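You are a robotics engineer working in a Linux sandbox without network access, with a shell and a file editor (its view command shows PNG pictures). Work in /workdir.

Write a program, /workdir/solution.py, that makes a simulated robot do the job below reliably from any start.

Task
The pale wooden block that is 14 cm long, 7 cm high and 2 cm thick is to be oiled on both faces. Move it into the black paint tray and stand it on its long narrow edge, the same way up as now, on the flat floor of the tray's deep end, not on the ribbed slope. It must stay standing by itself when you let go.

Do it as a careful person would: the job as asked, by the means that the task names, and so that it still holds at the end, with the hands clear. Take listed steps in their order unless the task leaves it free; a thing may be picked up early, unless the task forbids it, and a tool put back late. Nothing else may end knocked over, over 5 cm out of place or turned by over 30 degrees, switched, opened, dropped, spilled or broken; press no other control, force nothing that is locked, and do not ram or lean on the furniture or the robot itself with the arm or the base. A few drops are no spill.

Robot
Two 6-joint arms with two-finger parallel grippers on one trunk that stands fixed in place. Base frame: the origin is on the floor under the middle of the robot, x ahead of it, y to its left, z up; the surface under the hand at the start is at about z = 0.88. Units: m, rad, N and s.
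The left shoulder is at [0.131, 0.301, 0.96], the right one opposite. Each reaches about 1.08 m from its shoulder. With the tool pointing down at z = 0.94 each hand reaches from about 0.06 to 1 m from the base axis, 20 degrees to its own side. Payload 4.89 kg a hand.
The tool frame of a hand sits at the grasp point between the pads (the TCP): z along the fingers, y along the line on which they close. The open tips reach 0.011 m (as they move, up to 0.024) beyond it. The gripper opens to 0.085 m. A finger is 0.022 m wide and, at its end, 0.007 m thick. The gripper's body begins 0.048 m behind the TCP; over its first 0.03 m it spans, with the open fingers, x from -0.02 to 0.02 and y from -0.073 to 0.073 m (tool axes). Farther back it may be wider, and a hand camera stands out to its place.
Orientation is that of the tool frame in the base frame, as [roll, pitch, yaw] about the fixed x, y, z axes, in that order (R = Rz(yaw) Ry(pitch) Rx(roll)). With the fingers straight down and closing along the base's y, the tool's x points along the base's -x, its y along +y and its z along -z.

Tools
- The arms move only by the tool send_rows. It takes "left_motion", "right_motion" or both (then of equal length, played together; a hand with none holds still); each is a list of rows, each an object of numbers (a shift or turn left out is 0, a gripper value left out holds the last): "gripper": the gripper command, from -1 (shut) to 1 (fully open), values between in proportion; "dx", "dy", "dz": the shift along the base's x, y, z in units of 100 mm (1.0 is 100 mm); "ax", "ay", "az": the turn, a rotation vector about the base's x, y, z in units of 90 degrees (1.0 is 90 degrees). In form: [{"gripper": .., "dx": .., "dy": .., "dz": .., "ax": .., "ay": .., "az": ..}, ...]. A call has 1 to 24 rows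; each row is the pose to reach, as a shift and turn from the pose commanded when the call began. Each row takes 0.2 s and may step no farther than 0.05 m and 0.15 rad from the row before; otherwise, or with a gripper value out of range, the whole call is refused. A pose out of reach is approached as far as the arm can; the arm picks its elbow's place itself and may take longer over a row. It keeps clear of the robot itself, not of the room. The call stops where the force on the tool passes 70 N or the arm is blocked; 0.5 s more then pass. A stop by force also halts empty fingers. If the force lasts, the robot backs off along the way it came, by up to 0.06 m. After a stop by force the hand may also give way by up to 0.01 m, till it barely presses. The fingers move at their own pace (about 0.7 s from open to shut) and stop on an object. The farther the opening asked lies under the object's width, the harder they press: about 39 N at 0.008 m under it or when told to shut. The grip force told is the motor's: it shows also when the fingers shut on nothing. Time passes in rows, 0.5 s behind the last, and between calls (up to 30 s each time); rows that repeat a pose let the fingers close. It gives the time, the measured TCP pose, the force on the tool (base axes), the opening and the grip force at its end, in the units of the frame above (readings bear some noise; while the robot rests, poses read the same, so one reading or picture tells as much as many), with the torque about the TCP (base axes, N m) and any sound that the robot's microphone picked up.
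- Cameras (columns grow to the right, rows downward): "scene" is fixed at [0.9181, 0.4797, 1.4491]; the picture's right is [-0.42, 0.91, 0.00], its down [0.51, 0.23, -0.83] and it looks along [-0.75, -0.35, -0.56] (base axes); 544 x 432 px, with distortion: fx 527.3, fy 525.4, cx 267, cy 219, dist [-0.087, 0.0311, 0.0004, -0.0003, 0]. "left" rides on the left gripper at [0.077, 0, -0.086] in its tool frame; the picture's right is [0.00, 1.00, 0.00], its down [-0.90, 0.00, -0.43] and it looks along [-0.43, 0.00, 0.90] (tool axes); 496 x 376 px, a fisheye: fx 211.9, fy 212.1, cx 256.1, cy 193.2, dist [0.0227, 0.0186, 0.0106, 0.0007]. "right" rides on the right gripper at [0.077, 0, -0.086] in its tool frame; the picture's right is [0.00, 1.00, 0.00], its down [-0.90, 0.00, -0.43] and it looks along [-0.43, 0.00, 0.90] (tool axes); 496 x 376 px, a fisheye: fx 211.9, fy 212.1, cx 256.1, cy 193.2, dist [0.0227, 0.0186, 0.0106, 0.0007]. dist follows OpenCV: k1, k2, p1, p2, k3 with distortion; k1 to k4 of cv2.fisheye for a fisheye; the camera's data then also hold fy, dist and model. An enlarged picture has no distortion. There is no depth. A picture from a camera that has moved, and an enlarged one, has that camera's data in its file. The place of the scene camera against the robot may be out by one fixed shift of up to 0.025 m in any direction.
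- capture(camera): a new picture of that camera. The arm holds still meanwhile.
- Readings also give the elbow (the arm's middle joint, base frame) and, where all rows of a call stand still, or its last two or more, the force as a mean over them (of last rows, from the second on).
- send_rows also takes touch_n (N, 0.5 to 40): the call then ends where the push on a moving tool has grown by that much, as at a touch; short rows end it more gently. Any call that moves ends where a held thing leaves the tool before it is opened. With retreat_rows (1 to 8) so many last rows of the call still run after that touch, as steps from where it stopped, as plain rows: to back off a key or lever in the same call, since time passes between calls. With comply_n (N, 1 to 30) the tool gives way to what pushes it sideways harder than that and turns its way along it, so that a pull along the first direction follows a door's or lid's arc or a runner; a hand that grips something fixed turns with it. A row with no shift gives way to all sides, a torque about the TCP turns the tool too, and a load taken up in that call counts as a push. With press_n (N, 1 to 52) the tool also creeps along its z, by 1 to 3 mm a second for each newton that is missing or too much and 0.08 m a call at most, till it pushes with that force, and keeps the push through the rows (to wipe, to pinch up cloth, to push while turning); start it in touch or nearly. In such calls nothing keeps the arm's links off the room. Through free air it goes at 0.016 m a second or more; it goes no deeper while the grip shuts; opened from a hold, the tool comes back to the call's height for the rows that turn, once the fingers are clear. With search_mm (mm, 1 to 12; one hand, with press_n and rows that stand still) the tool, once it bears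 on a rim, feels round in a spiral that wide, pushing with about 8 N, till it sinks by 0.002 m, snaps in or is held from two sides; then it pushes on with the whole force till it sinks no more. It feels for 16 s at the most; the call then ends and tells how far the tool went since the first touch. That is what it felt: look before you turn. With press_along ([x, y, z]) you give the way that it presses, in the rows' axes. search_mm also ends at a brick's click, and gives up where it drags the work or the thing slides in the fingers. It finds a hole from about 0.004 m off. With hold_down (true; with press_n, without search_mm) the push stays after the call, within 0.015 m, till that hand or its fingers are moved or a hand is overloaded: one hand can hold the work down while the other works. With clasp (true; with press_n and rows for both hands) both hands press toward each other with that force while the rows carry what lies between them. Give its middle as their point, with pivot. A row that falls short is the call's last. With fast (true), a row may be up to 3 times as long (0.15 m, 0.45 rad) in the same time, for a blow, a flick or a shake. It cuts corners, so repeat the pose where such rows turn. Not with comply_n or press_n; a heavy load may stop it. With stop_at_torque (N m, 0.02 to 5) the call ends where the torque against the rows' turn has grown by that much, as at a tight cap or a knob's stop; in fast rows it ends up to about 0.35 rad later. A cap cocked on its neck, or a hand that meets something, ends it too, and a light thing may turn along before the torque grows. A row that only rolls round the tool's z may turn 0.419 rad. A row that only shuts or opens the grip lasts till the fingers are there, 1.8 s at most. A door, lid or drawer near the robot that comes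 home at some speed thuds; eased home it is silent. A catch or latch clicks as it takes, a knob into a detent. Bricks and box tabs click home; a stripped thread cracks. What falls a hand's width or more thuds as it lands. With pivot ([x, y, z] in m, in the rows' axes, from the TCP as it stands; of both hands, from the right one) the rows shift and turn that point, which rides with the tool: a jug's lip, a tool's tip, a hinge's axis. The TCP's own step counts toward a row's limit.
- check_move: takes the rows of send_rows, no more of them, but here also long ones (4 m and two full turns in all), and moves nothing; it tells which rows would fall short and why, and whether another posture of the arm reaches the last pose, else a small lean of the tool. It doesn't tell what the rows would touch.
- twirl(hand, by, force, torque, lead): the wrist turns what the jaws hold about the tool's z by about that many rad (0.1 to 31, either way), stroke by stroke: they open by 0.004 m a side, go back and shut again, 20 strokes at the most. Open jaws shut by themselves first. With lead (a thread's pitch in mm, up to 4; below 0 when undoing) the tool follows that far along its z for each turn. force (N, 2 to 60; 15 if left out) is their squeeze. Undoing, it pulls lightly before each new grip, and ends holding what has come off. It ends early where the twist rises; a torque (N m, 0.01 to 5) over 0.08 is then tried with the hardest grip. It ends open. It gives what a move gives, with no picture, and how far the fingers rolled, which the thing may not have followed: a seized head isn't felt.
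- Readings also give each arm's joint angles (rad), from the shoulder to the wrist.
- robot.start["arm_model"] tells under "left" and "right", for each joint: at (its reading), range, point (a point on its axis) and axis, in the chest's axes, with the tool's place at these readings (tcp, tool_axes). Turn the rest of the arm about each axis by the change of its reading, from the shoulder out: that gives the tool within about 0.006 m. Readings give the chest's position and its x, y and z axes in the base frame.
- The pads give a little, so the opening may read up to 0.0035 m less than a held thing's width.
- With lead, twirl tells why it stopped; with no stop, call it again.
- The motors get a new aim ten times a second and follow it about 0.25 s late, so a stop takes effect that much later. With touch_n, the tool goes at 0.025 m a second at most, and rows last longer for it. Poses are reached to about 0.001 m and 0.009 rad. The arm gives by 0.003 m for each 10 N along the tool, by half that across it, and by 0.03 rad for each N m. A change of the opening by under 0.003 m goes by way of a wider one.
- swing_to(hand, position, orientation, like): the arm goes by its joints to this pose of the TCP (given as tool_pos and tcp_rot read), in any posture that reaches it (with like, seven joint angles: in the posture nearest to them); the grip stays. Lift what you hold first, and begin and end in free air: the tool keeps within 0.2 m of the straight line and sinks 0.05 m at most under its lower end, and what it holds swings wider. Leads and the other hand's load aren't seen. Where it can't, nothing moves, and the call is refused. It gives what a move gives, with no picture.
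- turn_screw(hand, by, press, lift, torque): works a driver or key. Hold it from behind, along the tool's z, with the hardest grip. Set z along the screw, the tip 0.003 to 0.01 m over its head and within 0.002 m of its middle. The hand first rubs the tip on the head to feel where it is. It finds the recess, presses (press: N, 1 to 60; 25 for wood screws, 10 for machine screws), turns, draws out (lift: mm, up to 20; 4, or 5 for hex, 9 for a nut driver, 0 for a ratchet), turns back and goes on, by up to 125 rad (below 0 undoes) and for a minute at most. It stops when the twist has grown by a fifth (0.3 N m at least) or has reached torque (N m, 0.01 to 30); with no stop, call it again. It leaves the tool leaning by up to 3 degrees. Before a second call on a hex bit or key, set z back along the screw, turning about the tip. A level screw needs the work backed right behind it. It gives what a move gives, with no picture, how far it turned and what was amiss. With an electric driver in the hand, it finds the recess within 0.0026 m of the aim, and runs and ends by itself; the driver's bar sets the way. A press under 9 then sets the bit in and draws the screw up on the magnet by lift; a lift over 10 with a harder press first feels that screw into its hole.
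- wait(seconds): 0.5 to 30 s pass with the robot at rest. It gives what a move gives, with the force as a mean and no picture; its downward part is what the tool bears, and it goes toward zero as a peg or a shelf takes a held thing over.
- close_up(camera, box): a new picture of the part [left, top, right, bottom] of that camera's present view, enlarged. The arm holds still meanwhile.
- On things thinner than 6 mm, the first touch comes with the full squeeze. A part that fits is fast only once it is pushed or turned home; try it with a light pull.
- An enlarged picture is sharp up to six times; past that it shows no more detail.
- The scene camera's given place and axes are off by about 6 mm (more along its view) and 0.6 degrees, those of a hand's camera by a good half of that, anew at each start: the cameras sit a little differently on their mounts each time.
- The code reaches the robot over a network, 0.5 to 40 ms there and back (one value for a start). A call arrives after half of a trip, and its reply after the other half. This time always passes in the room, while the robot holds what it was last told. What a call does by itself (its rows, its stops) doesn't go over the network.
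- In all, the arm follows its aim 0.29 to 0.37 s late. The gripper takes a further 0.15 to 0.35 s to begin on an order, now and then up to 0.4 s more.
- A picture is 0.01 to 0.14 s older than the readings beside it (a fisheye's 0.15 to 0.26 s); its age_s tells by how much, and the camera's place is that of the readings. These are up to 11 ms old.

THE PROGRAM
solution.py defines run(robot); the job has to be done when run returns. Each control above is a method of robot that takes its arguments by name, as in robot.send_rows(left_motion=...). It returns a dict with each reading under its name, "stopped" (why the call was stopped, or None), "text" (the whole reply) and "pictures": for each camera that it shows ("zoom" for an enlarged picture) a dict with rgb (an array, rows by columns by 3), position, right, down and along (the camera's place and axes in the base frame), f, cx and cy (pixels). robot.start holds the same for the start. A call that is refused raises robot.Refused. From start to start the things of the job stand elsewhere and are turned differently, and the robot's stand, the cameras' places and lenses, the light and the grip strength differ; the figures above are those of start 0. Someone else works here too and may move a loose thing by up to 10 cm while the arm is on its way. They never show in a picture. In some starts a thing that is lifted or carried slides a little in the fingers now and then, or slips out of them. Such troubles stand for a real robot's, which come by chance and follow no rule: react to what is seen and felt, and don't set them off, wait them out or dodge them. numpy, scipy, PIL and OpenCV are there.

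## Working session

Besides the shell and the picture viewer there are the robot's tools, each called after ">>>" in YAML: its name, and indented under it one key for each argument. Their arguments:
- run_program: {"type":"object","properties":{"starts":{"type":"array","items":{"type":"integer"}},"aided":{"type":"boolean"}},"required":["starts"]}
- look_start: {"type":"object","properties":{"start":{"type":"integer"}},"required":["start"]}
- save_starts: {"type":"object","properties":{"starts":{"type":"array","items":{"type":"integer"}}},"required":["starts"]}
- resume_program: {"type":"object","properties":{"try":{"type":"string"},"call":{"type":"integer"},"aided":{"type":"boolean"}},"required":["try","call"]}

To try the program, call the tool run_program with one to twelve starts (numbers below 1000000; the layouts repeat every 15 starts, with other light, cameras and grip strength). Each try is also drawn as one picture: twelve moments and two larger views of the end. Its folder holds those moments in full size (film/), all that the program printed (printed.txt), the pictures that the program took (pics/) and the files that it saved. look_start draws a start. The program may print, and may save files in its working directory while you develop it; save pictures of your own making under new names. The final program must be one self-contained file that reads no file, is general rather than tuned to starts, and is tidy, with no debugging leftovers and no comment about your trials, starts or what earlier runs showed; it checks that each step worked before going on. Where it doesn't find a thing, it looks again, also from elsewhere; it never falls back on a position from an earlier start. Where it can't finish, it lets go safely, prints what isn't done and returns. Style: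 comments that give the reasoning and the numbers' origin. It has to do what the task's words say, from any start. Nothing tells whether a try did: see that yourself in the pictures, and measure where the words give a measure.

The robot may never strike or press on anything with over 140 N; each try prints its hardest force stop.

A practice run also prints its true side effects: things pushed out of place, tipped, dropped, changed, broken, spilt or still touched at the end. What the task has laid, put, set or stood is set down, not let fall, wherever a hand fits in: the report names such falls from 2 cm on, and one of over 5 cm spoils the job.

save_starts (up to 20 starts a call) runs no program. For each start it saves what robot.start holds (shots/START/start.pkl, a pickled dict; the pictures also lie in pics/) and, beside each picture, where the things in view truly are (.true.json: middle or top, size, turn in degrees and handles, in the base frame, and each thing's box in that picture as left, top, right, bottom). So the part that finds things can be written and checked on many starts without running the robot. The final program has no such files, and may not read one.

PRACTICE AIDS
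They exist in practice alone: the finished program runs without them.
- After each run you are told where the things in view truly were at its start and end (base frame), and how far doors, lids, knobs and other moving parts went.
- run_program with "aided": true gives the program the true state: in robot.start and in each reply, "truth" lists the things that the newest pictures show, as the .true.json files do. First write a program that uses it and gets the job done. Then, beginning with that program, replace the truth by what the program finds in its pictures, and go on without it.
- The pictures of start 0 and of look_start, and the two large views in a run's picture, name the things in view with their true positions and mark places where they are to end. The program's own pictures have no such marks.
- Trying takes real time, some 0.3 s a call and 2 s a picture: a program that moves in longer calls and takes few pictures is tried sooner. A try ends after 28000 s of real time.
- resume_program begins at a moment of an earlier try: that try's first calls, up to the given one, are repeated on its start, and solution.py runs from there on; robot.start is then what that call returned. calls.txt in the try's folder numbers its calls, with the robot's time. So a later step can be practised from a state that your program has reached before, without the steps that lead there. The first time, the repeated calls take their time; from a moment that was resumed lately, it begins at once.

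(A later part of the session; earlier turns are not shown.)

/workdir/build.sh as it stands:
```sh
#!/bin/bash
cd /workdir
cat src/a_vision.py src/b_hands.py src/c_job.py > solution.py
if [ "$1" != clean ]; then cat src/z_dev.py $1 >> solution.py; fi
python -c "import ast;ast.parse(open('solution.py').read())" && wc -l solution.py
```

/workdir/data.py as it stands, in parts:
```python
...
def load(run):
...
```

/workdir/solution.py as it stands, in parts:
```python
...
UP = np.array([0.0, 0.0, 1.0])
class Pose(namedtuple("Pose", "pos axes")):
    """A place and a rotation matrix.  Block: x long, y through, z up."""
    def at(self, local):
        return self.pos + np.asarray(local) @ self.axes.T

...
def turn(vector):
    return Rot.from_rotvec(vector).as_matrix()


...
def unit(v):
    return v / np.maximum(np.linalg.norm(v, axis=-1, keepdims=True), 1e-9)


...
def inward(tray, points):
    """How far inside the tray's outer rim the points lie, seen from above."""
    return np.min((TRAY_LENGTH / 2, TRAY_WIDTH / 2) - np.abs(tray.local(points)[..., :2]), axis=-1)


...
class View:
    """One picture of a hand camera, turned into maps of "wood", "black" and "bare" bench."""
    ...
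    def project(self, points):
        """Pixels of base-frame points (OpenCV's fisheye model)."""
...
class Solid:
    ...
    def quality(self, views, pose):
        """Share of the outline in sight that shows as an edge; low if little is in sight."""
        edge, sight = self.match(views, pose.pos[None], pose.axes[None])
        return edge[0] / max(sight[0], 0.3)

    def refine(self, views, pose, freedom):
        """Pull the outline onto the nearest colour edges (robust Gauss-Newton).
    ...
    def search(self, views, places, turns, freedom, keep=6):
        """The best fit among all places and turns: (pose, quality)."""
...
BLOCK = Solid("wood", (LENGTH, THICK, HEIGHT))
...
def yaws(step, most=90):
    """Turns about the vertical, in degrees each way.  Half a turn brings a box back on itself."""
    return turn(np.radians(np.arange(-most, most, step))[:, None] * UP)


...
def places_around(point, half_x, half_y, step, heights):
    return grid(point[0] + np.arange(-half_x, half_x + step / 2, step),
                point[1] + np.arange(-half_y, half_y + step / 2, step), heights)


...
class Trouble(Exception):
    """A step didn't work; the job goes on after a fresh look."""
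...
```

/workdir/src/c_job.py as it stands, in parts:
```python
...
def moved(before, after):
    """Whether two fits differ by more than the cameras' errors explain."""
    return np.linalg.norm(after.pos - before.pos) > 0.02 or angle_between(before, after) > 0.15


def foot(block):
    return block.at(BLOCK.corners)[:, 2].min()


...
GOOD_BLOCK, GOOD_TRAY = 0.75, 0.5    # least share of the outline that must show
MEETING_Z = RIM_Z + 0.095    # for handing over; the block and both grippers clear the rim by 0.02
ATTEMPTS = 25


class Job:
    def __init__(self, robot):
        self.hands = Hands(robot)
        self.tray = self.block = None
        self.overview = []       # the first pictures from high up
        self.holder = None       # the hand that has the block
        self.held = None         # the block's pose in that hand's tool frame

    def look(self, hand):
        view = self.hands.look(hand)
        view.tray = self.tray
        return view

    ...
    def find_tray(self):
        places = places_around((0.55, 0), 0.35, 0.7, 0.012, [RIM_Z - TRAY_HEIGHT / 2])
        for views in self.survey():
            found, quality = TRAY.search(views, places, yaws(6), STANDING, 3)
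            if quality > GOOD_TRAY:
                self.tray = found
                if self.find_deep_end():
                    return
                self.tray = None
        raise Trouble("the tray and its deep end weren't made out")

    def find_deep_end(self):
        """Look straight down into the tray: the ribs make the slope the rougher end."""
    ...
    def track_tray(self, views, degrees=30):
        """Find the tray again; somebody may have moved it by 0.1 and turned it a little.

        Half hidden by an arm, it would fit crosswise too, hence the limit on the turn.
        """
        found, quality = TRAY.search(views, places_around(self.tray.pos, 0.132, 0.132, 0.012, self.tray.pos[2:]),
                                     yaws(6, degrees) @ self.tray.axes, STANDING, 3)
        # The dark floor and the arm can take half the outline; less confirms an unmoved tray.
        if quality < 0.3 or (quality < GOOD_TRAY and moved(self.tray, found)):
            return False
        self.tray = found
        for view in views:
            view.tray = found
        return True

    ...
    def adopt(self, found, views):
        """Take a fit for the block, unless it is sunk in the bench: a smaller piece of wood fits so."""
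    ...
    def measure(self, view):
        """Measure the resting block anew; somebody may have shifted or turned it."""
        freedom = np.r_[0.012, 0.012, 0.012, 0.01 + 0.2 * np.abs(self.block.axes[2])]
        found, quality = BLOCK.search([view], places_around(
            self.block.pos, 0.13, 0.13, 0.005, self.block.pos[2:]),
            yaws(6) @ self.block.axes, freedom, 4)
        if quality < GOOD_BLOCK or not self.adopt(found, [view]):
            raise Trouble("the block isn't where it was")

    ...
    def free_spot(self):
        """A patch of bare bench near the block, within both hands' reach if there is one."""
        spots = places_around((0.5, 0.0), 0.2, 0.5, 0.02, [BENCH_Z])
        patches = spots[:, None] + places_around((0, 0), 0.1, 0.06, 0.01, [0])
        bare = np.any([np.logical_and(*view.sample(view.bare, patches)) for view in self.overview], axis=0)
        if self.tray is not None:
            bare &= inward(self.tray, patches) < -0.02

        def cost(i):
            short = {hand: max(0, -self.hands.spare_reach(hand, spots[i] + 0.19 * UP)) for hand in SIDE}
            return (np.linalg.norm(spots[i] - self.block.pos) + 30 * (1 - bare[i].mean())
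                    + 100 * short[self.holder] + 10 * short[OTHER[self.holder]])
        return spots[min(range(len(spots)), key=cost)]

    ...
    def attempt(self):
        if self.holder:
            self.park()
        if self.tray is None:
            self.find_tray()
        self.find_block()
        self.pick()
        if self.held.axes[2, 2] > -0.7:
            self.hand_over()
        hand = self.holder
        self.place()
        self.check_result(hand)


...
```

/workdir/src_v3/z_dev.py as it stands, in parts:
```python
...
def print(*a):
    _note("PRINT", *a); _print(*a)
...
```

>>> run_program:
  starts: [200,201,202,203,204,205,206,207,208,209,210,211]

```text
start 200: the program ran to its end; ended at 50 s after 39 calls; force stops 0; side effects: none; picture: runs/020_start200/film.png
truly, at the start (base frame, m): maple offcut middle [0.374, 0.241, 0.915], turned -9.0 degrees; paint tray top [0.619, -0.21, 0.884], turned 92.0 degrees; dowel 3 middle [0.777, -0.45, 0.93], slid to 0.0 (shut -0.001, open 0.015); paint tray middle [0.616, -0.105, 0.912], turned 92.0 degrees; corner glue block middle [0.85, -0.225, 0.895], turned 95.0 degrees; maple end panel middle [0.67, 0.27, 0.889], turned 88.0 degrees; dowel 2 middle [0.78, -0.53, 0.93], slid to 0.0 (shut -0.001, open 0.015); hanging cleat middle [0.61, -0.55, 0.889], turned 87.0 degrees; dowelled rail middle [0.78, -0.53, 0.899], turned 92.0 degrees; dowel 1 middle [0.783, -0.61, 0.93], slid to 0.0 (shut -0.001, open 0.015); battery charger cord middle [1.003, -0.222, 0.931]; battery charger pack lock middle [1.04, -0.341, 0.956], turned to 90.0 degrees (shut 0.0, open 90.0); battery charger plug middle [1.034, -0.15, 1.0], turned -90.0 degrees; battery pack middle [1.04, -0.4, 0.954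], turned -90.0 degrees; brad nailer safety tip middle [0.918, 0.052, 1.084], slid to -0.0 (shut 0.0, open 0.006); cedar shim middle [0.85, 0.15, 0.884], turned 94.0 degrees
truly, at the end (base frame, m): maple offcut middle [0.62, -0.209, 0.919], turned 2.0 degrees; paint tray top [0.619, -0.21, 0.884], turned 92.0 degrees; paint tray middle [0.616, -0.105, 0.912], turned 92.0 degrees; corner glue block middle [0.85, -0.225, 0.895], turned 95.0 degrees; dowel 3 middle [0.777, -0.45, 0.93], slid to 0.0 (shut -0.001, open 0.015); drawer bottom screw 4 middle [0.56, -0.847, 0.975], slid to 0.0 (shut -0.001, open 0.019); hanging cleat middle [0.61, -0.55, 0.889], turned 87.0 degrees; dowel 1 middle [0.783, -0.61, 0.93], slid to 0.0 (shut -0.001, open 0.015); dowel 2 middle [0.78, -0.53, 0.93], slid to 0.0 (shut -0.001, open 0.015); drawer bottom screw 3 middle [0.765, -0.833, 0.975], slid to 0.0 (shut -0.001, open 0.019); dowelled rail middle [0.78, -0.53, 0.899], turned 92.0 degrees; brad nailer safety tip middle [0.918, 0.052, 1.084], slid to -0.0 (shut 0.0, open 0.006); battery charger cord middle [1.003, -0.222, 0.931]; flat carpenter pencil middle [0.85, -0.73, 0.883], turned 160.0 degrees; battery charger plug middle [1.034, -0.15, 1.0], turned -90.0 degrees; upturned drawer box middle [0.67, -0.95, 0.924], turned 94.0 degrees
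truly, parts that move: dowel 3 slides from -1 (shut) to 15 (open) mm: 0 at the start, 0 to 0 on the way, 0 at the end; dowel 2 slides from -1 (shut) to 15 (open) mm: 0 at the start, 0 to 0 on the way, 0 at the end; dowel 1 slides from -1 (shut) to 15 (open) mm: 0 at the start, 0 to 0 on the way, 0 at the end; battery charger pack lock turns from 0 (shut) to 90 (open) degrees: 90 at the start, 90 to 90 on the way, 90 at the end; brad nailer safety tip slides from 0 (shut) to 6 (open) mm: -0 at the start, -0 to -0 on the way, -0 at the end; brad nailer trigger slides from 0 (shut) to 8 (open) mm: -0 at the start, -0 to -0 on the way, -0 at the end; orbital sander switch turns from 0 (shut) to 50 (open) degrees: -0 at the start, -0 to -0 on the way, -0 at the end; drawer bottom screw 3 slides from -1 (shut) to 19 (open) mm: 0 at the start, 0 to 0 on the way, 0 at the end
Done: the block stands on the floor of the tray's deep end.

start 201: the program ran to its end; ended at 49 s after 39 calls; force stops 0; side effects: none; picture: runs/020_start201/film.png
truly, at the start (base frame, m): maple offcut middle [0.414, 0.326, 0.915], turned -163.0 degrees; paint tray top [0.433, -0.013, 0.884], turned -65.0 degrees; dowel 3 middle [0.827, -0.4, 0.93], slid to 0.0 (shut -0.001, open 0.015); hanging cleat middle [0.66, -0.5, 0.889], turned 87.0 degrees; paint tray middle [0.477, -0.109, 0.912], turned -65.0 degrees; dowel 2 middle [0.83, -0.48, 0.93], slid to 0.0 (shut -0.001, open 0.015); ear defenders middle [0.42, 0.65, 0.921], turned 90.0 degrees; dowelled rail middle [0.83, -0.48, 0.899], turned 92.0 degrees; corner glue block middle [0.9, -0.177, 0.895], turned 95.0 degrees; dowel 1 middle [0.833, -0.56, 0.93], slid to 0.0 (shut -0.001, open 0.015); maple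 end panel middle [0.72, 0.32, 0.889], turned 88.0 degrees; panel with scribe moulding middle [0.72, 0.62, 0.893], turned -179.0 degrees; battery charger cord middle [1.053, -0.172, 0.931]
truly, at the end (base frame, m): maple offcut middle [0.431, -0.017, 0.919], turned -155.0 degrees; paint tray top [0.433, -0.013, 0.884], turned -65.0 degrees; paint tray middle [0.477, -0.109, 0.912], turned -65.0 degrees; hanging cleat middle [0.66, -0.5, 0.889], turned 87.0 degrees; drawer bottom screw 4 middle [0.61, -0.797, 0.975], slid to 0.0 (shut -0.001, open 0.019); spring clamp middle [0.431, -0.82, 0.892], turned 160.0 degrees; dowel 1 middle [0.833, -0.56, 0.93], slid to 0.0 (shut -0.001, open 0.015); dowel 2 middle [0.83, -0.48, 0.93], slid to 0.0 (shut -0.001, open 0.015)
truly, parts that move: dowel 3 slides from -1 (shut) to 15 (open) mm: 0 at the start, 0 to 0 on the way, 0 at the end; dowel 2 slides from -1 (shut) to 15 (open) mm: 0 at the start, 0 to 0 on the way, 0 at the end; dowel 1 slides from -1 (shut) to 15 (open) mm: 0 at the start, 0 to 0 on the way, 0 at the end; drawer bottom screw 4 slides from -1 (shut) to 19 (open) mm: 0 at the start, 0 to 0 on the way, 0 at the end
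Done: the block stands on the floor of the tray's deep end.

start 202: the program ran to its end; ended at 52 s after 39 calls; force stops 0; side effects: none; picture: runs/020_start202/film.png
truly, at the start (base frame, m): maple offcut middle [0.372, 0.252, 0.915], turned -29.0 degrees; paint tray top [0.49, -0.167, 0.884], turned 30.0 degrees; paint tray middle [0.582, -0.115, 0.912], turned 30.0 degrees; dowel 3 middle [0.827, -0.4, 0.93], slid to 0.0 (shut -0.001, open 0.015); hanging cleat middle [0.66, -0.5, 0.889], turned 87.0 degrees; dowel 2 middle [0.83, -0.48, 0.93], slid to 0.0 (shut -0.001, open 0.015); corner glue block middle [0.855, -0.12, 0.895], turned 95.0 degrees; dowelled rail middle [0.83, -0.48, 0.899], turned 92.0 degrees; maple end panel middle [0.72, 0.32, 0.889], turned 88.0 degrees; dowel 1 middle [0.833, -0.56, 0.93], slid to 0.0 (shut -0.001, open 0.015); battery charger cord middle [1.053, -0.172, 0.931]
truly, at the end (base frame, m): maple offcut middle [0.497, -0.171, 0.919], turned -61.0 degrees; paint tray top [0.49, -0.167, 0.884], turned 30.0 degrees; paint tray middle [0.582, -0.115, 0.912], turned 30.0 degrees; drawer bottom screw 4 middle [0.61, -0.797, 0.975], slid to 0.0 (shut -0.001, open 0.019); hanging cleat middle [0.66, -0.5, 0.889], turned 87.0 degrees; dowel 1 middle [0.833, -0.56, 0.93], slid to 0.0 (shut -0.001, open 0.015); dowel 2 middle [0.83, -0.48, 0.93], slid to 0.0 (shut -0.001, open 0.015); corner glue block middle [0.855, -0.12, 0.895], turned 95.0 degrees; dowelled rail middle [0.83, -0.48, 0.899], turned 92.0 degrees; dowel 3 middle [0.827, -0.4, 0.93], slid to 0.0 (shut -0.001, open 0.015); spring clamp middle [0.431, -0.82, 0.892], turned 160.0 degrees; upturned drawer box middle [0.72, -0.9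, 0.924], turned 94.0 degrees
truly, parts that move: dowel 3 slides from -1 (shut) to 15 (open) mm: 0 at the start, 0 to 0 on the way, 0 at the end; dowel 2 slides from -1 (shut) to 15 (open) mm: 0 at the start, 0 to 0 on the way, 0 at the end; dowel 1 slides from -1 (shut) to 15 (open) mm: 0 at the start, 0 to 0 on the way, 0 at the end; brad nailer safety tip slides from 0 (shut) to 6 (open) mm: -0 at the start, -0 to -0 on the way, -0 at the end; drawer bottom screw 4 slides from -1 (shut) to 19 (open) mm: 0 at the start, 0 to 0 on the way, 0 at the end; drawer bottom screw 3 slides from -1 (shut) to 19 (open) mm: 0 at the start, 0 to 0 on the way, 0 at the end
Done: the block stands on the floor of the tray's deep end.

start 203: the program ran to its end; ended at 62 s after 45 calls; force stops 0; side effects: none; picture: runs/020_start203/film.png
truly, at the start (base frame, m): maple offcut middle [0.41, 0.41, 0.915], turned -82.0 degrees; paint tray top [0.49, -0.012, 0.884], turned -111.0 degrees; paint tray middle [0.453, -0.111, 0.912], turned -111.0 degrees; ear defenders middle [0.42, 0.65, 0.921], turned 90.0 degrees; maple end panel middle [0.72, 0.32, 0.889], turned 88.0 degrees; corner glue block middle [0.9, -0.083, 0.895], turned 95.0 degrees; panel with scribe moulding middle [0.72, 0.62, 0.893], turned -179.0 degrees; brad nailer safety tip middle [0.968, 0.102, 1.084], slid to -0.0 (shut 0.0, open 0.006); cedar shim middle [0.9, 0.2, 0.884], turned 94.0 degrees
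truly, at the end (base frame, m): maple offcut middle [0.488, -0.016, 0.919], turned 159.0 degrees; paint tray top [0.49, -0.012, 0.884], turned -111.0 degrees; paint tray middle [0.453, -0.111, 0.912], turned -111.0 degrees; hanging cleat middle [0.66, -0.5, 0.889], turned 87.0 degrees; drawer bottom screw 4 middle [0.61, -0.797, 0.975], slid to 0.0 (shut -0.001, open 0.019); spring clamp middle [0.431, -0.82, 0.892], turned 160.0 degrees; maple end panel middle [0.72, 0.32, 0.889], turned 88.0 degrees; corner glue block middle [0.9, -0.083, 0.895], turned 95.0 degrees
truly, parts that move: brad nailer safety tip slides from 0 (shut) to 6 (open) mm: -0 at the start, -0 to -0 on the way, -0 at the end; drawer bottom screw 4 slides from -1 (shut) to 19 (open) mm: 0 at the start, 0 to 0 on the way, 0 at the end
Setback: the block isn't where it was.
Done: the block stands on the floor of the tray's deep end.

start 204: the program ran to its end; ended at 50 s after 39 calls; force stops 0; side effects: none; picture: runs/020_start204/film.png
truly, at the start (base frame, m): maple offcut middle [0.379, 0.221, 0.915], turned 43.0 degrees; paint tray top [0.394, -0.158, 0.884], turned 3.0 degrees; paint tray middle [0.499, -0.152, 0.913], turned 3.0 degrees; maple end panel middle [0.72, 0.32, 0.889], turned 88.0 degrees; hanging cleat middle [0.66, -0.5, 0.889], turned 87.0 degrees; dowel 3 middle [0.827, -0.4, 0.93], slid to 0.0 (shut -0.001, open 0.015); ear defenders middle [0.42, 0.65, 0.921], turned 90.0 degrees; corner glue block middle [0.9, -0.051, 0.895], turned 95.0 degrees
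truly, at the end (base frame, m): maple offcut middle [0.398, -0.176, 0.919], turned 94.0 degrees; paint tray top [0.394, -0.158, 0.884], turned 3.0 degrees; paint tray middle [0.499, -0.152, 0.912], turned 3.0 degrees; drawer bottom screw 4 middle [0.61, -0.797, 0.975], slid to 0.0 (shut -0.001, open 0.019); hanging cleat middle [0.66, -0.5, 0.889], turned 87.0 degrees; spring clamp middle [0.431, -0.82, 0.892], turned 160.0 degrees; dowel 1 middle [0.833, -0.56, 0.93], slid to 0.0 (shut -0.001, open 0.015); dowel 2 middle [0.83, -0.48, 0.93], slid to 0.0 (shut -0.001, open 0.015); drawer bottom screw 3 middle [0.815, -0.783, 0.975], slid to 0.0 (shut -0.001, open 0.019)
truly, parts that move: dowel 3 slides from -1 (shut) to 15 (open) mm: 0 at the start, 0 to 0 on the way, 0 at the end; drawer bottom screw 4 slides from -1 (shut) to 19 (open) mm: 0 at the start, 0 to 0 on the way, 0 at the end; dowel 1 slides from -1 (shut) to 15 (open) mm: 0 at the start, 0 to 0 on the way, 0 at the end; dowel 2 slides from -1 (shut) to 15 (open) mm: 0 at the start, 0 to 0 on the way, 0 at the end; drawer bottom screw 3 slides from -1 (shut) to 19 (open) mm: 0 at the start, 0 to 0 on the way, 0 at the end
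Done: the block stands on the floor of the tray's deep end.

start 205: the program ran to its end; ended at 108 s after 77 calls; force stops 0; side effects: none; picture: runs/020_start205/film.png
truly, at the start (base frame, m): maple offcut middle [0.547, 0.128, 0.915], turned 137.0 degrees; paint tray top [0.456, -0.253, 0.884], turned 89.0 degrees; paint tray middle [0.457, -0.148, 0.913], turned 89.0 degrees; maple end panel middle [0.77, 0.27, 0.889], turned 88.0 degrees; hanging cleat middle [0.71, -0.55, 0.889], turned 87.0 degrees
truly, at the end (base frame, m): maple offcut middle [0.453, -0.251, 0.919], turned 179.0 degrees; paint tray top [0.456, -0.253, 0.884], turned 89.0 degrees; paint tray middle [0.457, -0.148, 0.912], turned 89.0 degrees; spring clamp middle [0.482, -0.87, 0.892], turned 160.0 degrees; hanging cleat middle [0.71, -0.55, 0.889], turned 87.0 degrees; corner glue block middle [0.835, -0.17, 0.895], turned 95.0 degrees
truly, parts that move: drawer bottom screw 4 slides from -1 (shut) to 19 (open) mm: 0 at the start, 0 to 0 on the way, 0 at the end
Setback: the block slipped out of the fingers.
Setback: the block slipped out of the fingers.
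Done: the block stands on the floor of the tray's deep end.

start 206: the program ran to its end; ended at 47 s after 38 calls; force stops 0; side effects: none; picture: runs/020_start206/film.png
truly, at the start (base frame, m): maple offcut middle [0.51, 0.221, 0.915], turned 148.0 degrees; paint tray top [0.53, 0.055, 0.884], turned -93.0 degrees; paint tray middle [0.525, -0.05, 0.912], turned -93.0 degrees; panel with scribe moulding middle [0.72, 0.62, 0.893], turned -179.0 degrees; maple end panel middle [0.72, 0.32, 0.889], turned 88.0 degrees; ear defenders middle [0.42, 0.65, 0.921], turned 90.0 degrees; corner glue block middle [0.843, -0.12, 0.895], turned 95.0 degrees; bench vise jaw middle [0.72, 0.907, 0.963], slid to 0.0 (shut 0.0, open 0.032)
truly, at the end (base frame, m): maple offcut middle [0.528, 0.052, 0.919], turned 177.0 degrees; paint tray top [0.53, 0.055, 0.884], turned -93.0 degrees; paint tray middle [0.525, -0.05, 0.912], turned -93.0 degrees; hanging cleat middle [0.66, -0.5, 0.889], turned 87.0 degrees; maple end panel middle [0.72, 0.32, 0.889], turned 88.0 degrees; corner glue block middle [0.843, -0.12, 0.895], turned 95.0 degrees; drawer bottom screw 4 middle [0.61, -0.797, 0.975], slid to 0.0 (shut -0.001, open 0.019); dowel 2 middle [0.83, -0.48, 0.93], slid to 0.0 (shut -0.001, open 0.015); dowel 3 middle [0.827, -0.4, 0.93], slid to 0.0 (shut -0.001, open 0.015); dowel 1 middle [0.833, -0.56, 0.93], slid to 0.0 (shut -0.001, open 0.015); cedar shim middle [0.9, 0.2, 0.884], turned 94.0 degrees; dowelled rail middle [0.83, -0.48, 0.899], turned 92.0 degrees
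truly, parts that move: bench vise jaw slides from 0 (shut) to 32 (open) mm: 0 at the start, 0 to 0 on the way, 0 at the end; brad nailer safety tip slides from 0 (shut) to 6 (open) mm: -0 at the start, -0 to -0 on the way, -0 at the end; drawer bottom screw 4 slides from -1 (shut) to 19 (open) mm: 0 at the start, 0 to 0 on the way, 0 at the end; dowel 2 slides from -1 (shut) to 15 (open) mm: 0 at the start, 0 to 0 on the way, 0 at the end; dowel 3 slides from -1 (shut) to 15 (open) mm: 0 at the start, 0 to 0 on the way, 0 at the end; dowel 1 slides from -1 (shut) to 15 (open) mm: 0 at the start, 0 to 0 on the way, 0 at the end
Done: the block stands on the floor of the tray's deep end.

start 207: the program ran to its end; ended at 55 s after 39 calls; force stops 0; side effects: none; picture: runs/020_start207/film.png
truly, at the start (base frame, m): maple offcut middle [0.516, 0.419, 0.915], turned 46.0 degrees; paint tray top [0.604, -0.104, 0.884], turned -7.0 degrees; ear defenders middle [0.47, 0.7, 0.921], turned 90.0 degrees; panel with scribe moulding middle [0.77, 0.67, 0.893], turned -179.0 degrees; maple end panel middle [0.77, 0.37, 0.889], turned 88.0 degrees; paint tray middle [0.709, -0.117, 0.912], turned -7.0 degrees
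truly, at the end (base frame, m): maple offcut middle [0.607, -0.119, 0.919], turned 83.0 degrees; paint tray top [0.604, -0.104, 0.884], turned -7.0 degrees; paint tray middle [0.709, -0.117, 0.912], turned -7.0 degrees; drawer bottom screw 4 middle [0.66, -0.747, 0.975], slid to 0.0 (shut -0.001, open 0.019); hanging cleat middle [0.71, -0.45, 0.889], turned 87.0 degrees; dowel 3 middle [0.877, -0.35, 0.93], slid to 0.0 (shut -0.001, open 0.015); corner glue block middle [0.95, -0.103, 0.895], turned 95.0 degrees; dowel 1 middle [0.883, -0.51, 0.93], slid to 0.0 (shut -0.001, open 0.015); spring clamp middle [0.481, -0.77, 0.892], turned 160.0 degrees; dowel 2 middle [0.88, -0.43, 0.93], slid to 0.0 (shut -0.001, open 0.015); dowelled rail middle [0.88, -0.43, 0.899], turned 92.0 degrees; upturned drawer box middle [0.77, -0.85, 0.924], turned 94.0 degrees
truly, parts that move: dowel 3 slides from -1 (shut) to 15 (open) mm: 0 at the start, 0 to 0 on the way, 0 at the end; dowel 2 slides from -1 (shut) to 15 (open) mm: 0 at the start, 0 to 0 on the way, 0 at the end; drawer bottom screw 4 slides from -1 (shut) to 19 (open) mm: 0 at the start, 0 to 0 on the way, 0 at the end; dowel 1 slides from -1 (shut) to 15 (open) mm: 0 at the start, 0 to 0 on the way, 0 at the end
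Done: the block stands on the floor of the tray's deep end.

start 208: the program ran to its end; ended at 52 s after 39 calls; force stops 0; side effects: none; picture: runs/020_start208/film.png
truly, at the start (base frame, m): maple offcut middle [0.476, 0.364, 0.915], turned -108.0 degrees; paint tray top [0.466, -0.162, 0.884], turned 21.0 degrees; maple end panel middle [0.77, 0.32, 0.889], turned 88.0 degrees; paint tray middle [0.565, -0.125, 0.912], turned 21.0 degrees; panel with scribe moulding middle [0.77, 0.62, 0.893], turned -179.0 degrees; ear defenders middle [0.47, 0.65, 0.921], turned 90.0 degrees; cedar shim middle [0.95, 0.2, 0.884], turned 94.0 degrees
truly, at the end (base frame, m): maple offcut middle [0.468, -0.161, 0.919], turned 108.0 degrees; paint tray top [0.466, -0.162, 0.884], turned 21.0 degrees; paint tray middle [0.565, -0.125, 0.912], turned 21.0 degrees; drawer bottom screw 4 middle [0.66, -0.797, 0.975], slid to 0.0 (shut -0.001, open 0.019); hanging cleat middle [0.71, -0.5, 0.889], turned 87.0 degrees; spring clamp middle [0.481, -0.82, 0.892], turned 160.0 degrees; dowel 1 middle [0.883, -0.56, 0.93], slid to 0.0 (shut -0.001, open 0.015); corner glue block middle [0.865, -0.12, 0.895], turned 95.0 degrees; dowel 2 middle [0.88, -0.48, 0.93], slid to 0.0 (shut -0.001, open 0.015); dowelled rail middle [0.88, -0.48, 0.899], turned 92.0 degrees
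truly, parts that move: drawer bottom screw 4 slides from -1 (shut) to 19 (open) mm: 0 at the start, 0 to 0 on the way, 0 at the end; dowel 1 slides from -1 (shut) to 15 (open) mm: 0 at the start, 0 to 0 on the way, 0 at the end; dowel 2 slides from -1 (shut) to 15 (open) mm: 0 at the start, 0 to 0 on the way, 0 at the end; dowel 3 slides from -1 (shut) to 15 (open) mm: 0 at the start, 0 to 0 on the way, 0 at the end
Done: the block stands on the floor of the tray's deep end.

start 209: the program ran to its end; ended at 102 s after 75 calls; force stops 0; side effects: none; picture: runs/020_start209/film.png
truly, at the start (base frame, m): maple offcut middle [0.337, 0.386, 0.915], turned -34.0 degrees; paint tray top [0.565, -0.141, 0.884], turned 161.0 degrees; paint tray middle [0.465, -0.107, 0.912], turned 161.0 degrees; ear defenders middle [0.37, 0.65, 0.921], turned 90.0 degrees; panel with scribe moulding middle [0.67, 0.62, 0.893], turned -179.0 degrees; maple end panel middle [0.67, 0.32, 0.889], turned 88.0 degrees; corner glue block middle [0.85, -0.062, 0.895], turned 95.0 degrees; brad nailer safety tip middle [0.918, 0.102, 1.084], slid to -0.0 (shut 0.0, open 0.006); cedar shim middle [0.85, 0.2, 0.884], turned 94.0 degrees
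truly, at the end (base frame, m): maple offcut middle [0.561, -0.141, 0.919], turned -108.0 degrees; paint tray top [0.565, -0.141, 0.884], turned 161.0 degrees; paint tray middle [0.465, -0.107, 0.912], turned 161.0 degrees; corner glue block middle [0.85, -0.062, 0.895], turned 95.0 degrees; drawer bottom screw 4 middle [0.56, -0.797, 0.975], slid to 0.0 (shut -0.001, open 0.019); hanging cleat middle [0.61, -0.5, 0.889], turned 87.0 degrees; dowel 3 middle [0.777, -0.4, 0.93], slid to 0.0 (shut -0.001, open 0.015); spring clamp middle [0.381, -0.82, 0.892], turned 160.0 degrees; dowel 1 middle [0.783, -0.56, 0.93], slid to 0.0 (shut -0.001, open 0.015); dowel 2 middle [0.78, -0.48, 0.93], slid to 0.0 (shut -0.001, open 0.015); dowelled rail middle [0.78, -0.48, 0.899], turned 92.0 degrees; brad nailer safety tip middle [0.918, 0.102, 1.084], slid to -0.0 (shut 0.0, open 0.006); drawer bottom screw 3 middle [0.765, -0.783, 0.975], slid to 0.0 (shut -0.001, open 0.019)
truly, parts that move: brad nailer safety tip slides from 0 (shut) to 6 (open) mm: -0 at the start, -0 to -0 on the way, -0 at the end; drawer bottom screw 4 slides from -1 (shut) to 19 (open) mm: 0 at the start, 0 to 0 on the way, 0 at the end; dowel 2 slides from -1 (shut) to 15 (open) mm: 0 at the start, 0 to 0 on the way, 0 at the end; dowel 1 slides from -1 (shut) to 15 (open) mm: 0 at the start, 0 to 0 on the way, 0 at the end; dowel 3 slides from -1 (shut) to 15 (open) mm: 0 at the start, 0 to 0 on the way, 0 at the end; drawer bottom screw 3 slides from -1 (shut) to 19 (open) mm: 0 at the start, 0 to 0 on the way, 0 at the end
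Setback: the block slipped out of the fingers.
Setback: the block slipped out of the fingers.
Done: the block stands on the floor of the tray's deep end.

start 210: the program ran to its end; ended at 49 s after 39 calls; force stops 0; side effects: none; picture: runs/020_start210/film.png
truly, at the start (base frame, m): maple offcut middle [0.385, 0.424, 0.915], turned 165.0 degrees; paint tray top [0.439, 0.042, 0.884], turned -94.0 degrees; ear defenders middle [0.42, 0.65, 0.921], turned 90.0 degrees; paint tray middle [0.432, -0.063, 0.912], turned -94.0 degrees; panel with scribe moulding middle [0.72, 0.62, 0.893], turned -179.0 degrees; bench vise jaw middle [0.72, 0.907, 0.963], slid to 0.0 (shut 0.0, open 0.032)
truly, at the end (base frame, m): maple offcut middle [0.437, 0.039, 0.919], turned 176.0 degrees; paint tray top [0.439, 0.042, 0.884], turned -94.0 degrees; paint tray middle [0.432, -0.063, 0.912], turned -94.0 degrees; hanging cleat middle [0.66, -0.5, 0.889], turned 87.0 degrees; drawer bottom screw 4 middle [0.61, -0.797, 0.975], slid to 0.0 (shut -0.001, open 0.019); maple end panel middle [0.72, 0.32, 0.889], turned 88.0 degrees
truly, parts that move: bench vise jaw slides from 0 (shut) to 32 (open) mm: 0 at the start, 0 to 0 on the way, 0 at the end; drawer bottom screw 4 slides from -1 (shut) to 19 (open) mm: 0 at the start, 0 to 0 on the way, 0 at the end
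Done: the block stands on the floor of the tray's deep end.

start 211: the program ran to its end; ended at 47 s after 38 calls; force stops 0; side effects: none; picture: runs/020_start211/film.png
truly, at the start (base frame, m): maple offcut middle [0.51, 0.253, 0.915], turned 137.0 degrees; paint tray top [0.458, -0.077, 0.884], turned 9.0 degrees; paint tray middle [0.562, -0.061, 0.912], turned 9.0 degrees; maple end panel middle [0.72, 0.32, 0.889], turned 88.0 degrees; ear defenders middle [0.42, 0.65, 0.921], turned 90.0 degrees; panel with scribe moulding middle [0.72, 0.62, 0.893], turned -179.0 degrees
truly, at the end (base frame, m): maple offcut middle [0.462, -0.083, 0.919], turned 98.0 degrees; paint tray top [0.458, -0.077, 0.884], turned 9.0 degrees; paint tray middle [0.562, -0.061, 0.912], turned 9.0 degrees; hanging cleat middle [0.66, -0.5, 0.889], turned 87.0 degrees; drawer bottom screw 4 middle [0.61, -0.797, 0.975], slid to 0.0 (shut -0.001, open 0.019); dowel 2 middle [0.83, -0.48, 0.93], slid to 0.0 (shut -0.001, open 0.015); dowel 1 middle [0.833, -0.56, 0.93], slid to 0.0 (shut -0.001, open 0.015); dowel 3 middle [0.827, -0.4, 0.93], slid to 0.0 (shut -0.001, open 0.015); dowelled rail middle [0.83, -0.48, 0.899], turned 92.0 degrees
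truly, parts that move: brad nailer safety tip slides from 0 (shut) to 6 (open) mm: -0 at the start, -0 to -0 on the way, -0 at the end; dowel 2 slides from -1 (shut) to 15 (open) mm: 0 at the start, 0 to 0 on the way, 0 at the end; drawer bottom screw 4 slides from -1 (shut) to 19 (open) mm: 0 at the start, 0 to 0 on the way, 0 at the end; dowel 3 slides from -1 (shut) to 15 (open) mm: 0 at the start, 0 to 0 on the way, 0 at the end; dowel 1 slides from -1 (shut) to 15 (open) mm: 0 at the start, 0 to 0 on the way, 0 at the end
Done: the block stands on the floor of the tray's deep end.
```

View /workdir/runs/020_start205/film.png

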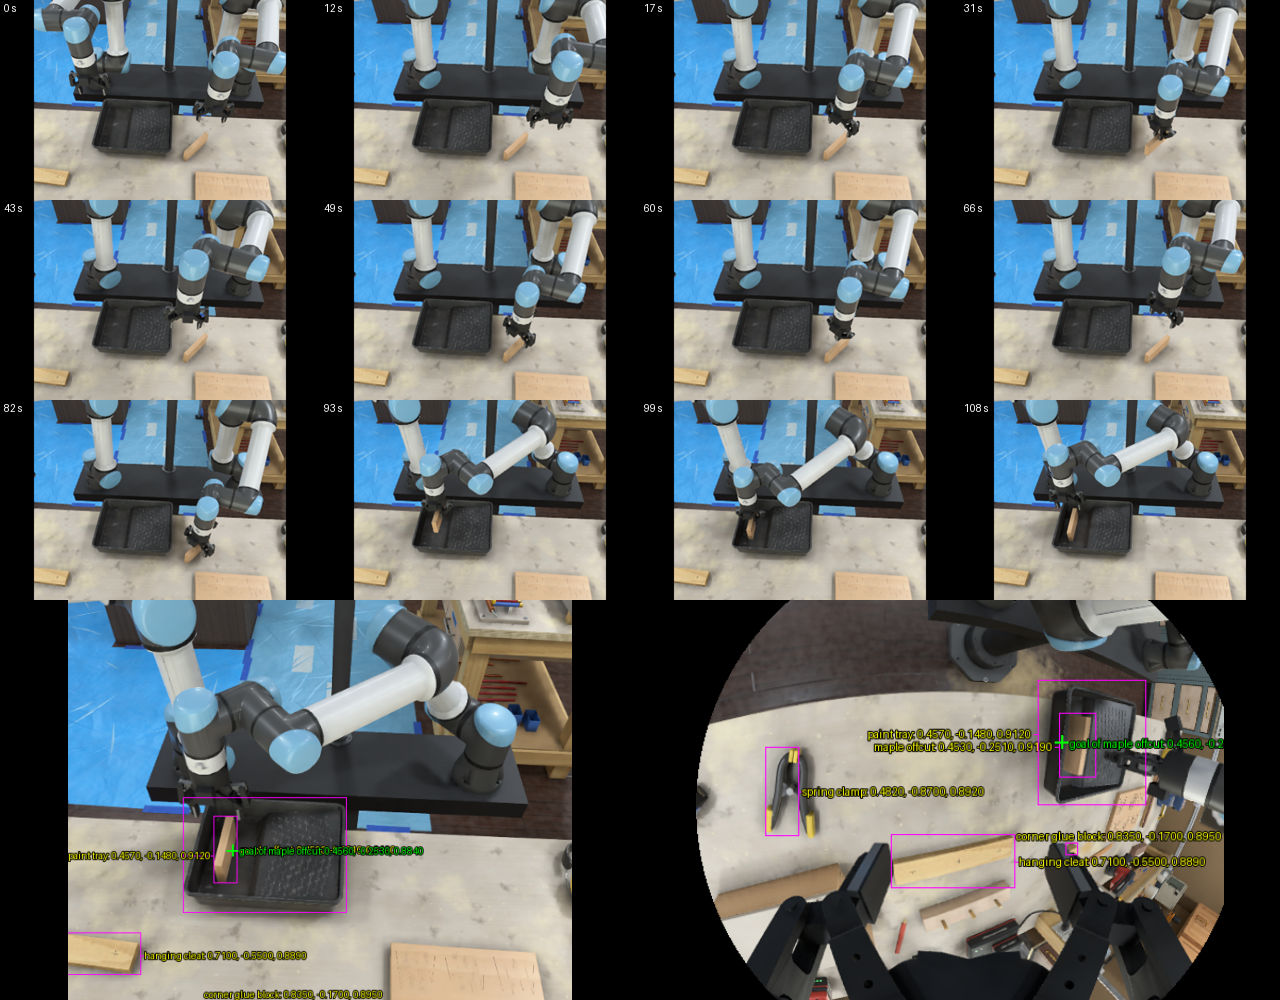

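```bash
cd /workdir && cp solution.py solution_v020.py && ls runs/020_start203 runs/020_start203/film | tr '\n' ' '; cut -c1-160 runs/020_start203/calls.txt | sed -n 1,24p; ls runs/020_start203/pics | grep png | tr '\n' ' '
```

```text
runs/020_start203: calls.txt film film.png pics printed.txt solution.py  runs/020_start203/film: 00_0s.png 01_5s.png 02_12s.png 03_18s.png 04_25s.png 05_31s.png 06_31s.png 07_37s.png 08_48s.png 09_54s.png 10_61s.png 11_62s.png 1 2.2 s send_rows
2 2.3 s capture
3 2.3 s capture
4 5.0 s send_rows
5 5.0 s capture
6 5.1 s capture
7 7.4 s send_rows
8 7.5 s capture
9 7.5 s capture
10 11.8 s send_rows
11 11.8 s capture
12 13.9 s send_rows
13 13.9 s capture
14 18.4 s send_rows
15 18.4 s capture
16 22.7 s send_rows
17 22.7 s capture
18 24.8 s send_rows
19 24.8 s capture
20 29.2 s send_rows
21 29.2 s capture
22 31.0 s send_rows
23 31.0 s capture
24 32.0 s send_rows
000_left.png 000_right.png 000_scene.png 002_left.png 003_right.png 005_right.png 007_left.png 009_left.png 010_right.png 013_left.png 015_left.png 018_left.png 020_left.png 023_left.png 025_left.png 028_left.png 035_left.png 037_left.png 041_left.png 042_right.png 045_left.png 046_right.png 048_left.png 053_left.png 054_right.png 
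```

```bash
cd /workdir && python - <<'EOF'
import cv2,numpy as np,json
d='runs/020_start203/pics/'
ims=[cv2.imread(d+f'{n}_left.png') for n in ('013','015','018','020','023','025')]
for n in ('013','015','018','020','023','025'): print(n,np.round(json.load(open(d+n+'_left.json'))['position'],3))
cv2.imwrite('pics/s203.png',cv2.resize(np.vstack([np.hstack(ims[:3]),np.hstack(ims[3:])]),None,fx=0.8,fy=0.8))
EOF
```

```text
013 [0.391 0.479 1.247]
015 [0.39  0.339 1.247]
018 [0.417 0.333 1.142]
020 [0.39  0.479 1.246]
023 [0.389 0.339 1.248]
025 [0.418 0.332 1.142]
```

View /workdir/pics/s203.png

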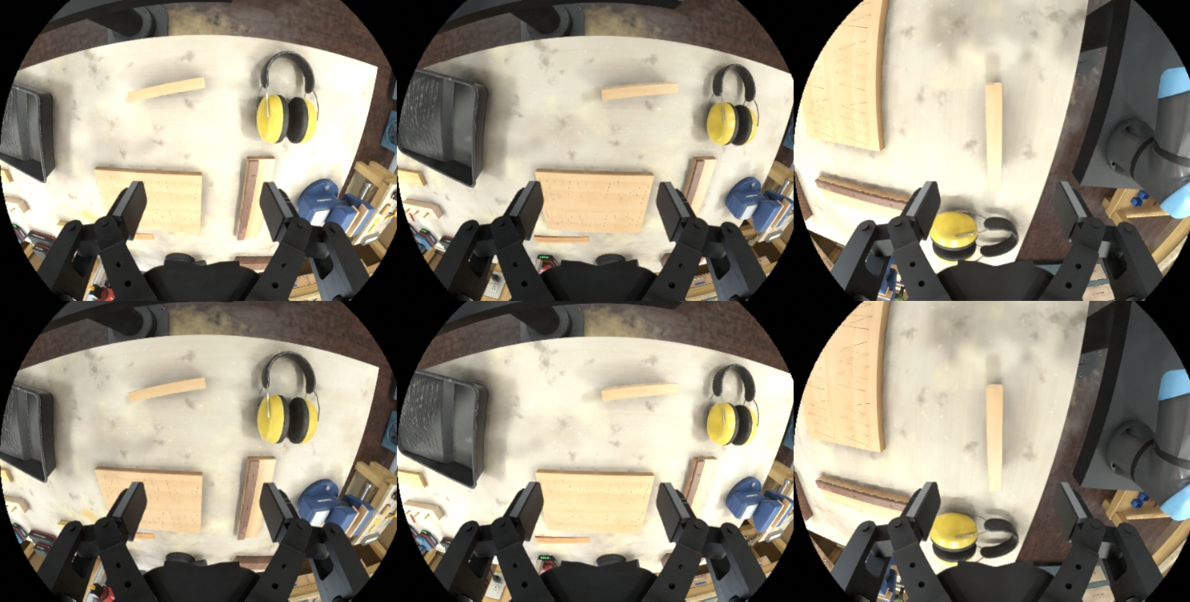

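```bash
cd /workdir && cat > t27.py <<'EOF'
import json,sys,cv2,numpy as np
from solution import *
def load(d,n,cast=None,gap=0.085):
    j=json.load(open(f'{d}/pics/{n}.json')); j['rgb']=cv2.imread(f'{d}/pics/{n}.png')[...,::-1]
    r,dn,al=(np.array(j[k]) for k in('right','down','along'))
    z=unit(0.9*al-0.43*dn); y=r; x=np.cross(y,z); A=np.c_[x,y,z]
    tool=Pose(np.array(j['position'])-A@(0.077,0,-0.086),A)
    return View(j,tool,gap,cast)
if __name__=='__main__':
    d='runs/020_start203'; v0=load(d,'002_left'); print(v0.cast)
    B=Pose(np.array([0.41,0.41,0.915]),turn(np.radians(-82)*UP)); ims=[]
    for n in('018_left','025_left','028_left'):
        v=load(d,n,v0.cast)
        f,q=BLOCK.search([v],places_around(B.pos,0.13,0.13,0.005,B.pos[2:]),yaws(6)@B.axes,np.r_[0.012,0.012,0.012,0.01,0.01,0.21],4)
        print(n,np.round(f.pos,3),round(np.degrees(f.yaw),1),round(q,2))
        for s in(-0.05,0,0.05):
            px=v.project(B.at((s,0,0.035))).astype(int); px2=v.project(B.at((s,0.03,0.035))).astype(int)
            print('  ',v.picture['rgb'][px[1],px[0]],v.picture['rgb'][px2[1],px2[0]],round(float(v.wood[px[1],px[0]]),2),round(float(v.wood[px2[1],px2[0]]),2))
        ims.append(np.vstack([v.picture['rgb'][...,::-1],cv2.cvtColor((v.wood*255).astype(np.uint8),8)]))
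    cv2.imwrite('pics/s203b.png',cv2.resize(np.hstack(ims),None,fx=0.7,fy=0.7))
EOF
python t27.py
```

```text
[0.04012156 0.10464787]
018_left [0.412 0.41  0.909] -82.0 0.71
   [254 254 222] [254 254 235] 0.0 0.0
   [254 248 198] [208 199 176] 0.75 0.0
   [255 234 181] [242 230 204] 1.0 0.0
025_left [0.412 0.409 0.913] -82.0 0.91
   [254 251 211] [254 248 222] 0.31 0.0
   [255 233 186] [200 189 169] 0.73 0.0
   [254 220 170] [226 216 192] 1.0 0.0
028_left [0.411 0.411 0.914] -82.1 0.96
   [254 241 194] [254 255 231] 0.68 0.0
   [255 250 209] [244 234 211] 0.35 0.0
   [187 156 114] [235 223 199] 1.0 0.0
```

View /workdir/pics/s203b.png

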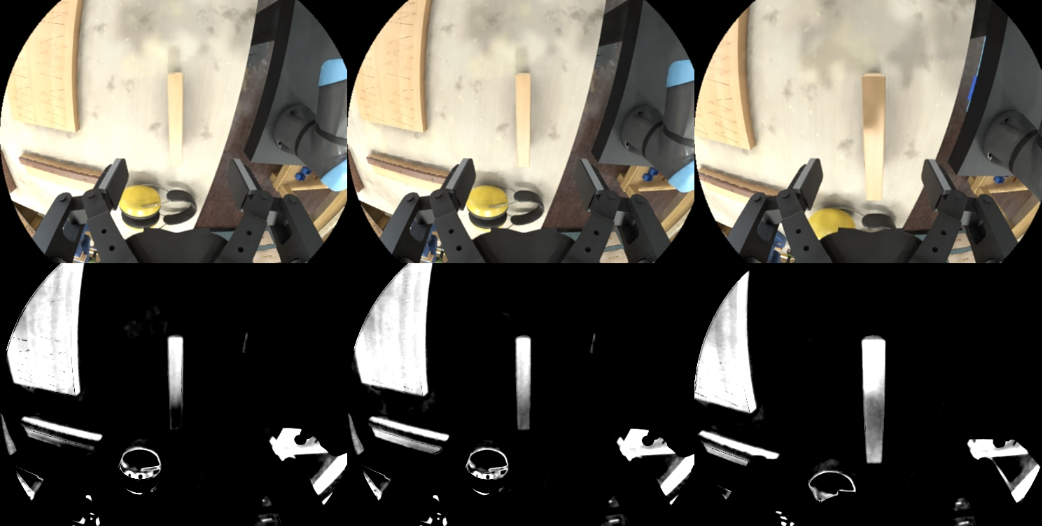

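```bash
cd /workdir && cat runs/0{09,1*,20}_*/printed.txt | grep Setback | sort | uniq -c | sort -rn; python - <<'EOF'
p='src/c_job.py'; s=open(p).read()
def rep(a,b):
    global s
    assert s.count(a)==1,(a,s.count(a)); s=s.replace(a,b)
rep("""        # The dark floor and the arm can take half the outline; less confirms an unmoved tray.
        if quality < 0.3 or (quality < GOOD_TRAY and moved(self.tray, found)):
""","""        if not believable(found, quality / GOOD_TRAY, self.tray):
""")
rep("""        if quality < GOOD_BLOCK or not self.adopt(found, [view]):
""","""        if not (believable(found, quality / GOOD_BLOCK, self.block) and self.adopt(found, [view])):
""")
rep("""def foot(block):""","""def believable(found, grade, before):
    \"\"\"Whether to trust a fit whose quality is `grade` times the good one.

    Glare, the dark floor or an arm can take much of an outline, so a fit that only
    confirms the pose known before needs less.
    \"\"\"
    return grade > 1 or (grade > 0.6 and not moved(before, found))


def foot(block):""")
open(p,'w').write(s)
EOF
./build.sh clean; cat > t28.py <<'EOF'
# offline: quality of the final check, in the placing hand's and the watcher's picture
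import pickle,glob,sys,numpy as np
from solution import *
class R: pass
Q=[]
for d in sorted(glob.glob('runs/01*')+glob.glob('runs/009*')):
    L=pickle.load(open(d+'/log.pkl','rb'))
    r=R(); r.start=L[0][1]; job=Job(r); H=job.hands; qs=[]
    for i,(tag,rep) in enumerate(L[1:],1):
        H.readings.update(rep)
        if not rep.get('pictures') or not rep.get('truth') or 'look' not in tag: continue
        cam=[k for k in rep['pictures']][0]
        r.capture=lambda camera,rep=rep: rep
        if H.cast[cam] is None: H.look(cam)
        if 'check_result' not in tag: continue
        t=rep['truth']; T={x['name']:x for x in (t['things'] if isinstance(t,dict) else t) if 'top' not in x}
        if 'paint tray' not in T or 'maple offcut' not in T: continue
        job.tray,B=[Pose(np.array(T[k]['centre']),turn(np.radians(T[k]['yaw'])*UP)) for k in('paint tray','maple offcut')]
        v=job.look(cam); s=BLOCK.refine([v],B,(0.01,0.01,0.004,0,0.05,0.1)); qs.append(BLOCK.quality([v],s))
    if len(qs)>=2: Q.append(qs[-2:])
Q=np.array(Q); print(len(Q)); print(np.round(np.percentile(Q,[0,2,10,50],axis=0),2))
EOF
python t28.py
```

```text
     57 Setback: the block slipped out of the fingers.
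     25 Setback: laid over on purpose.
      7 Setback: the right hand fell short of its goal.
      6 Setback: the tray isn't where it was.
      6 Setback: the fingers met something on the way down.
      5 Setback: no hand can get at the block.
      3 Setback: the fingers didn't close on the block.
      2 Setback: the left hand fell short of its goal.
      2 Setback: the hands met as the block was handed over.
      2 Setback: the block was picked up the wrong way round.
      2 Setback: the block isn't where it was.
      2 Setback: the block doesn't stay put.
      1 Setback: the block isn't seen standing in the deep end.
1116 solution.py
45
[[0.86 0.78]
 [0.97 0.79]
 [1.   0.92]
 [1.   1.  ]]
```

```bash
cd /workdir && python - <<'EOF'
p='src/c_job.py'; s=open(p).read()
def rep(a,b):
    global s
    assert s.count(a)==1,(a,s.count(a)); s=s.replace(a,b)
rep("""        self.tray = self.block = None
""","""        self.tray = self.block = None
        self.tray_known = False  # whether self.tray is right, also as to which end is the deep one
""")
rep("""                self.tray = found
                if self.find_deep_end():
                    return
                self.tray = None
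""","""                self.tray = found
                self.tray_known = self.find_deep_end()
                if self.tray_known:
                    return
""")
rep("""                self.tray = None
                raise Trouble("the tray isn't""","""                self.tray_known = False
                raise Trouble("the tray isn't""")
rep("""        if self.tray is not None:
            bare &= inward(self.tray, patches) < -0.02
""","""        bare &= inward(self.tray, patches) < -0.02
""")
rep("""        if self.tray is None:
            self.find_tray()""","""        if not self.tray_known:
            self.find_tray()""")
rep("""ATTEMPTS = 25
""","""ATTEMPTS = 25                # every slip costs one, and a slippery block may slip again and again
""")
open(p,'w').write(s)
EOF
./build.sh clean; grep -n "tray = None\|tray is None\|tray is not None" solution.py; awk 'length>120' solution.py | wc -l; sed -n '/^CARRY_Z/,/def find_deep_end/p' solution.py
```

```text
1116 solution.py
94:        self.tray = None         # once it is known, its walls are allowed for
159:        if image is self.wood and self.tray is not None:
0
CARRY_Z = RIM_Z + 0.025      # the block's foot passes the rim, even after a small slide
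CARRY_SPEED = 0.08           # under half the 0.19 m/s that would tip it if it fell
TOUCH = 5                    # N; well over the sensor's noise and the block's 1.3 N
GOOD_BLOCK, GOOD_TRAY = 0.75, 0.5    # least share of the outline that must show
MEETING_Z = RIM_Z + 0.095    # for handing over; the block and both grippers clear the rim by 0.02
ATTEMPTS = 25                # every slip costs one, and a slippery block may slip again and again


class Job:
    def __init__(self, robot):
        self.hands = Hands(robot)
        self.tray = self.block = None
        self.tray_known = False  # whether self.tray is right, also as to which end is the deep one
        self.overview = []       # the first pictures from high up
        self.holder = None       # the hand that has the block
        self.held = None         # the block's pose in that hand's tool frame

    def look(self, hand):
        view = self.hands.look(hand)
        view.tray = self.tray
        return view

    def travel(self, hand, goal, speed=0.2):
        """Move a hand while the other keeps 0.42 to its side, high up, and watches the tray."""
        other = OTHER[hand]
        side = SIDE[other]
        y = side * (max(side * goal.pos[1], side * self.tray.pos[1]) + 0.42)
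        post = pointing((np.clip(self.tray.pos[0], 0.45, 0.6), y, 1.2), 0.0, (-side * 0.45, 0, 0))
        self.hands.move({hand: goal, other: post}, speed)

    def nearer_hand(self, point):
        return max(SIDE, key=lambda hand: self.hands.spare_reach(hand, point))

    # ---- finding the tray

    def survey(self):
        """Pictures from high over the bench: first in front of the arms, then from elsewhere."""
        for x, left_y, right_y in ((0.48, 0.33, -0.1), (0.64, 0.15, -0.3), (0.45, 0.55, 0.1),
                                   (0.45, 0.0, -0.45)):
            self.hands.move({"left": pointing((x, left_y, 1.22)),
                             "right": pointing((x + 0.04, right_y, 1.22))})
            views = [self.look(hand) for hand in SIDE]
            self.overview = self.overview or views
            yield views

    def find_tray(self):
        places = places_around((0.55, 0), 0.35, 0.7, 0.012, [RIM_Z - TRAY_HEIGHT / 2])
        for views in self.survey():
            found, quality = TRAY.search(views, places, yaws(6), STANDING, 3)
            if quality > GOOD_TRAY:
                self.tray = found
                self.tray_known = self.find_deep_end()
                if self.tray_known:
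                    return
        raise Trouble("the tray and its deep end weren't made out")

    def find_deep_end(self):
```

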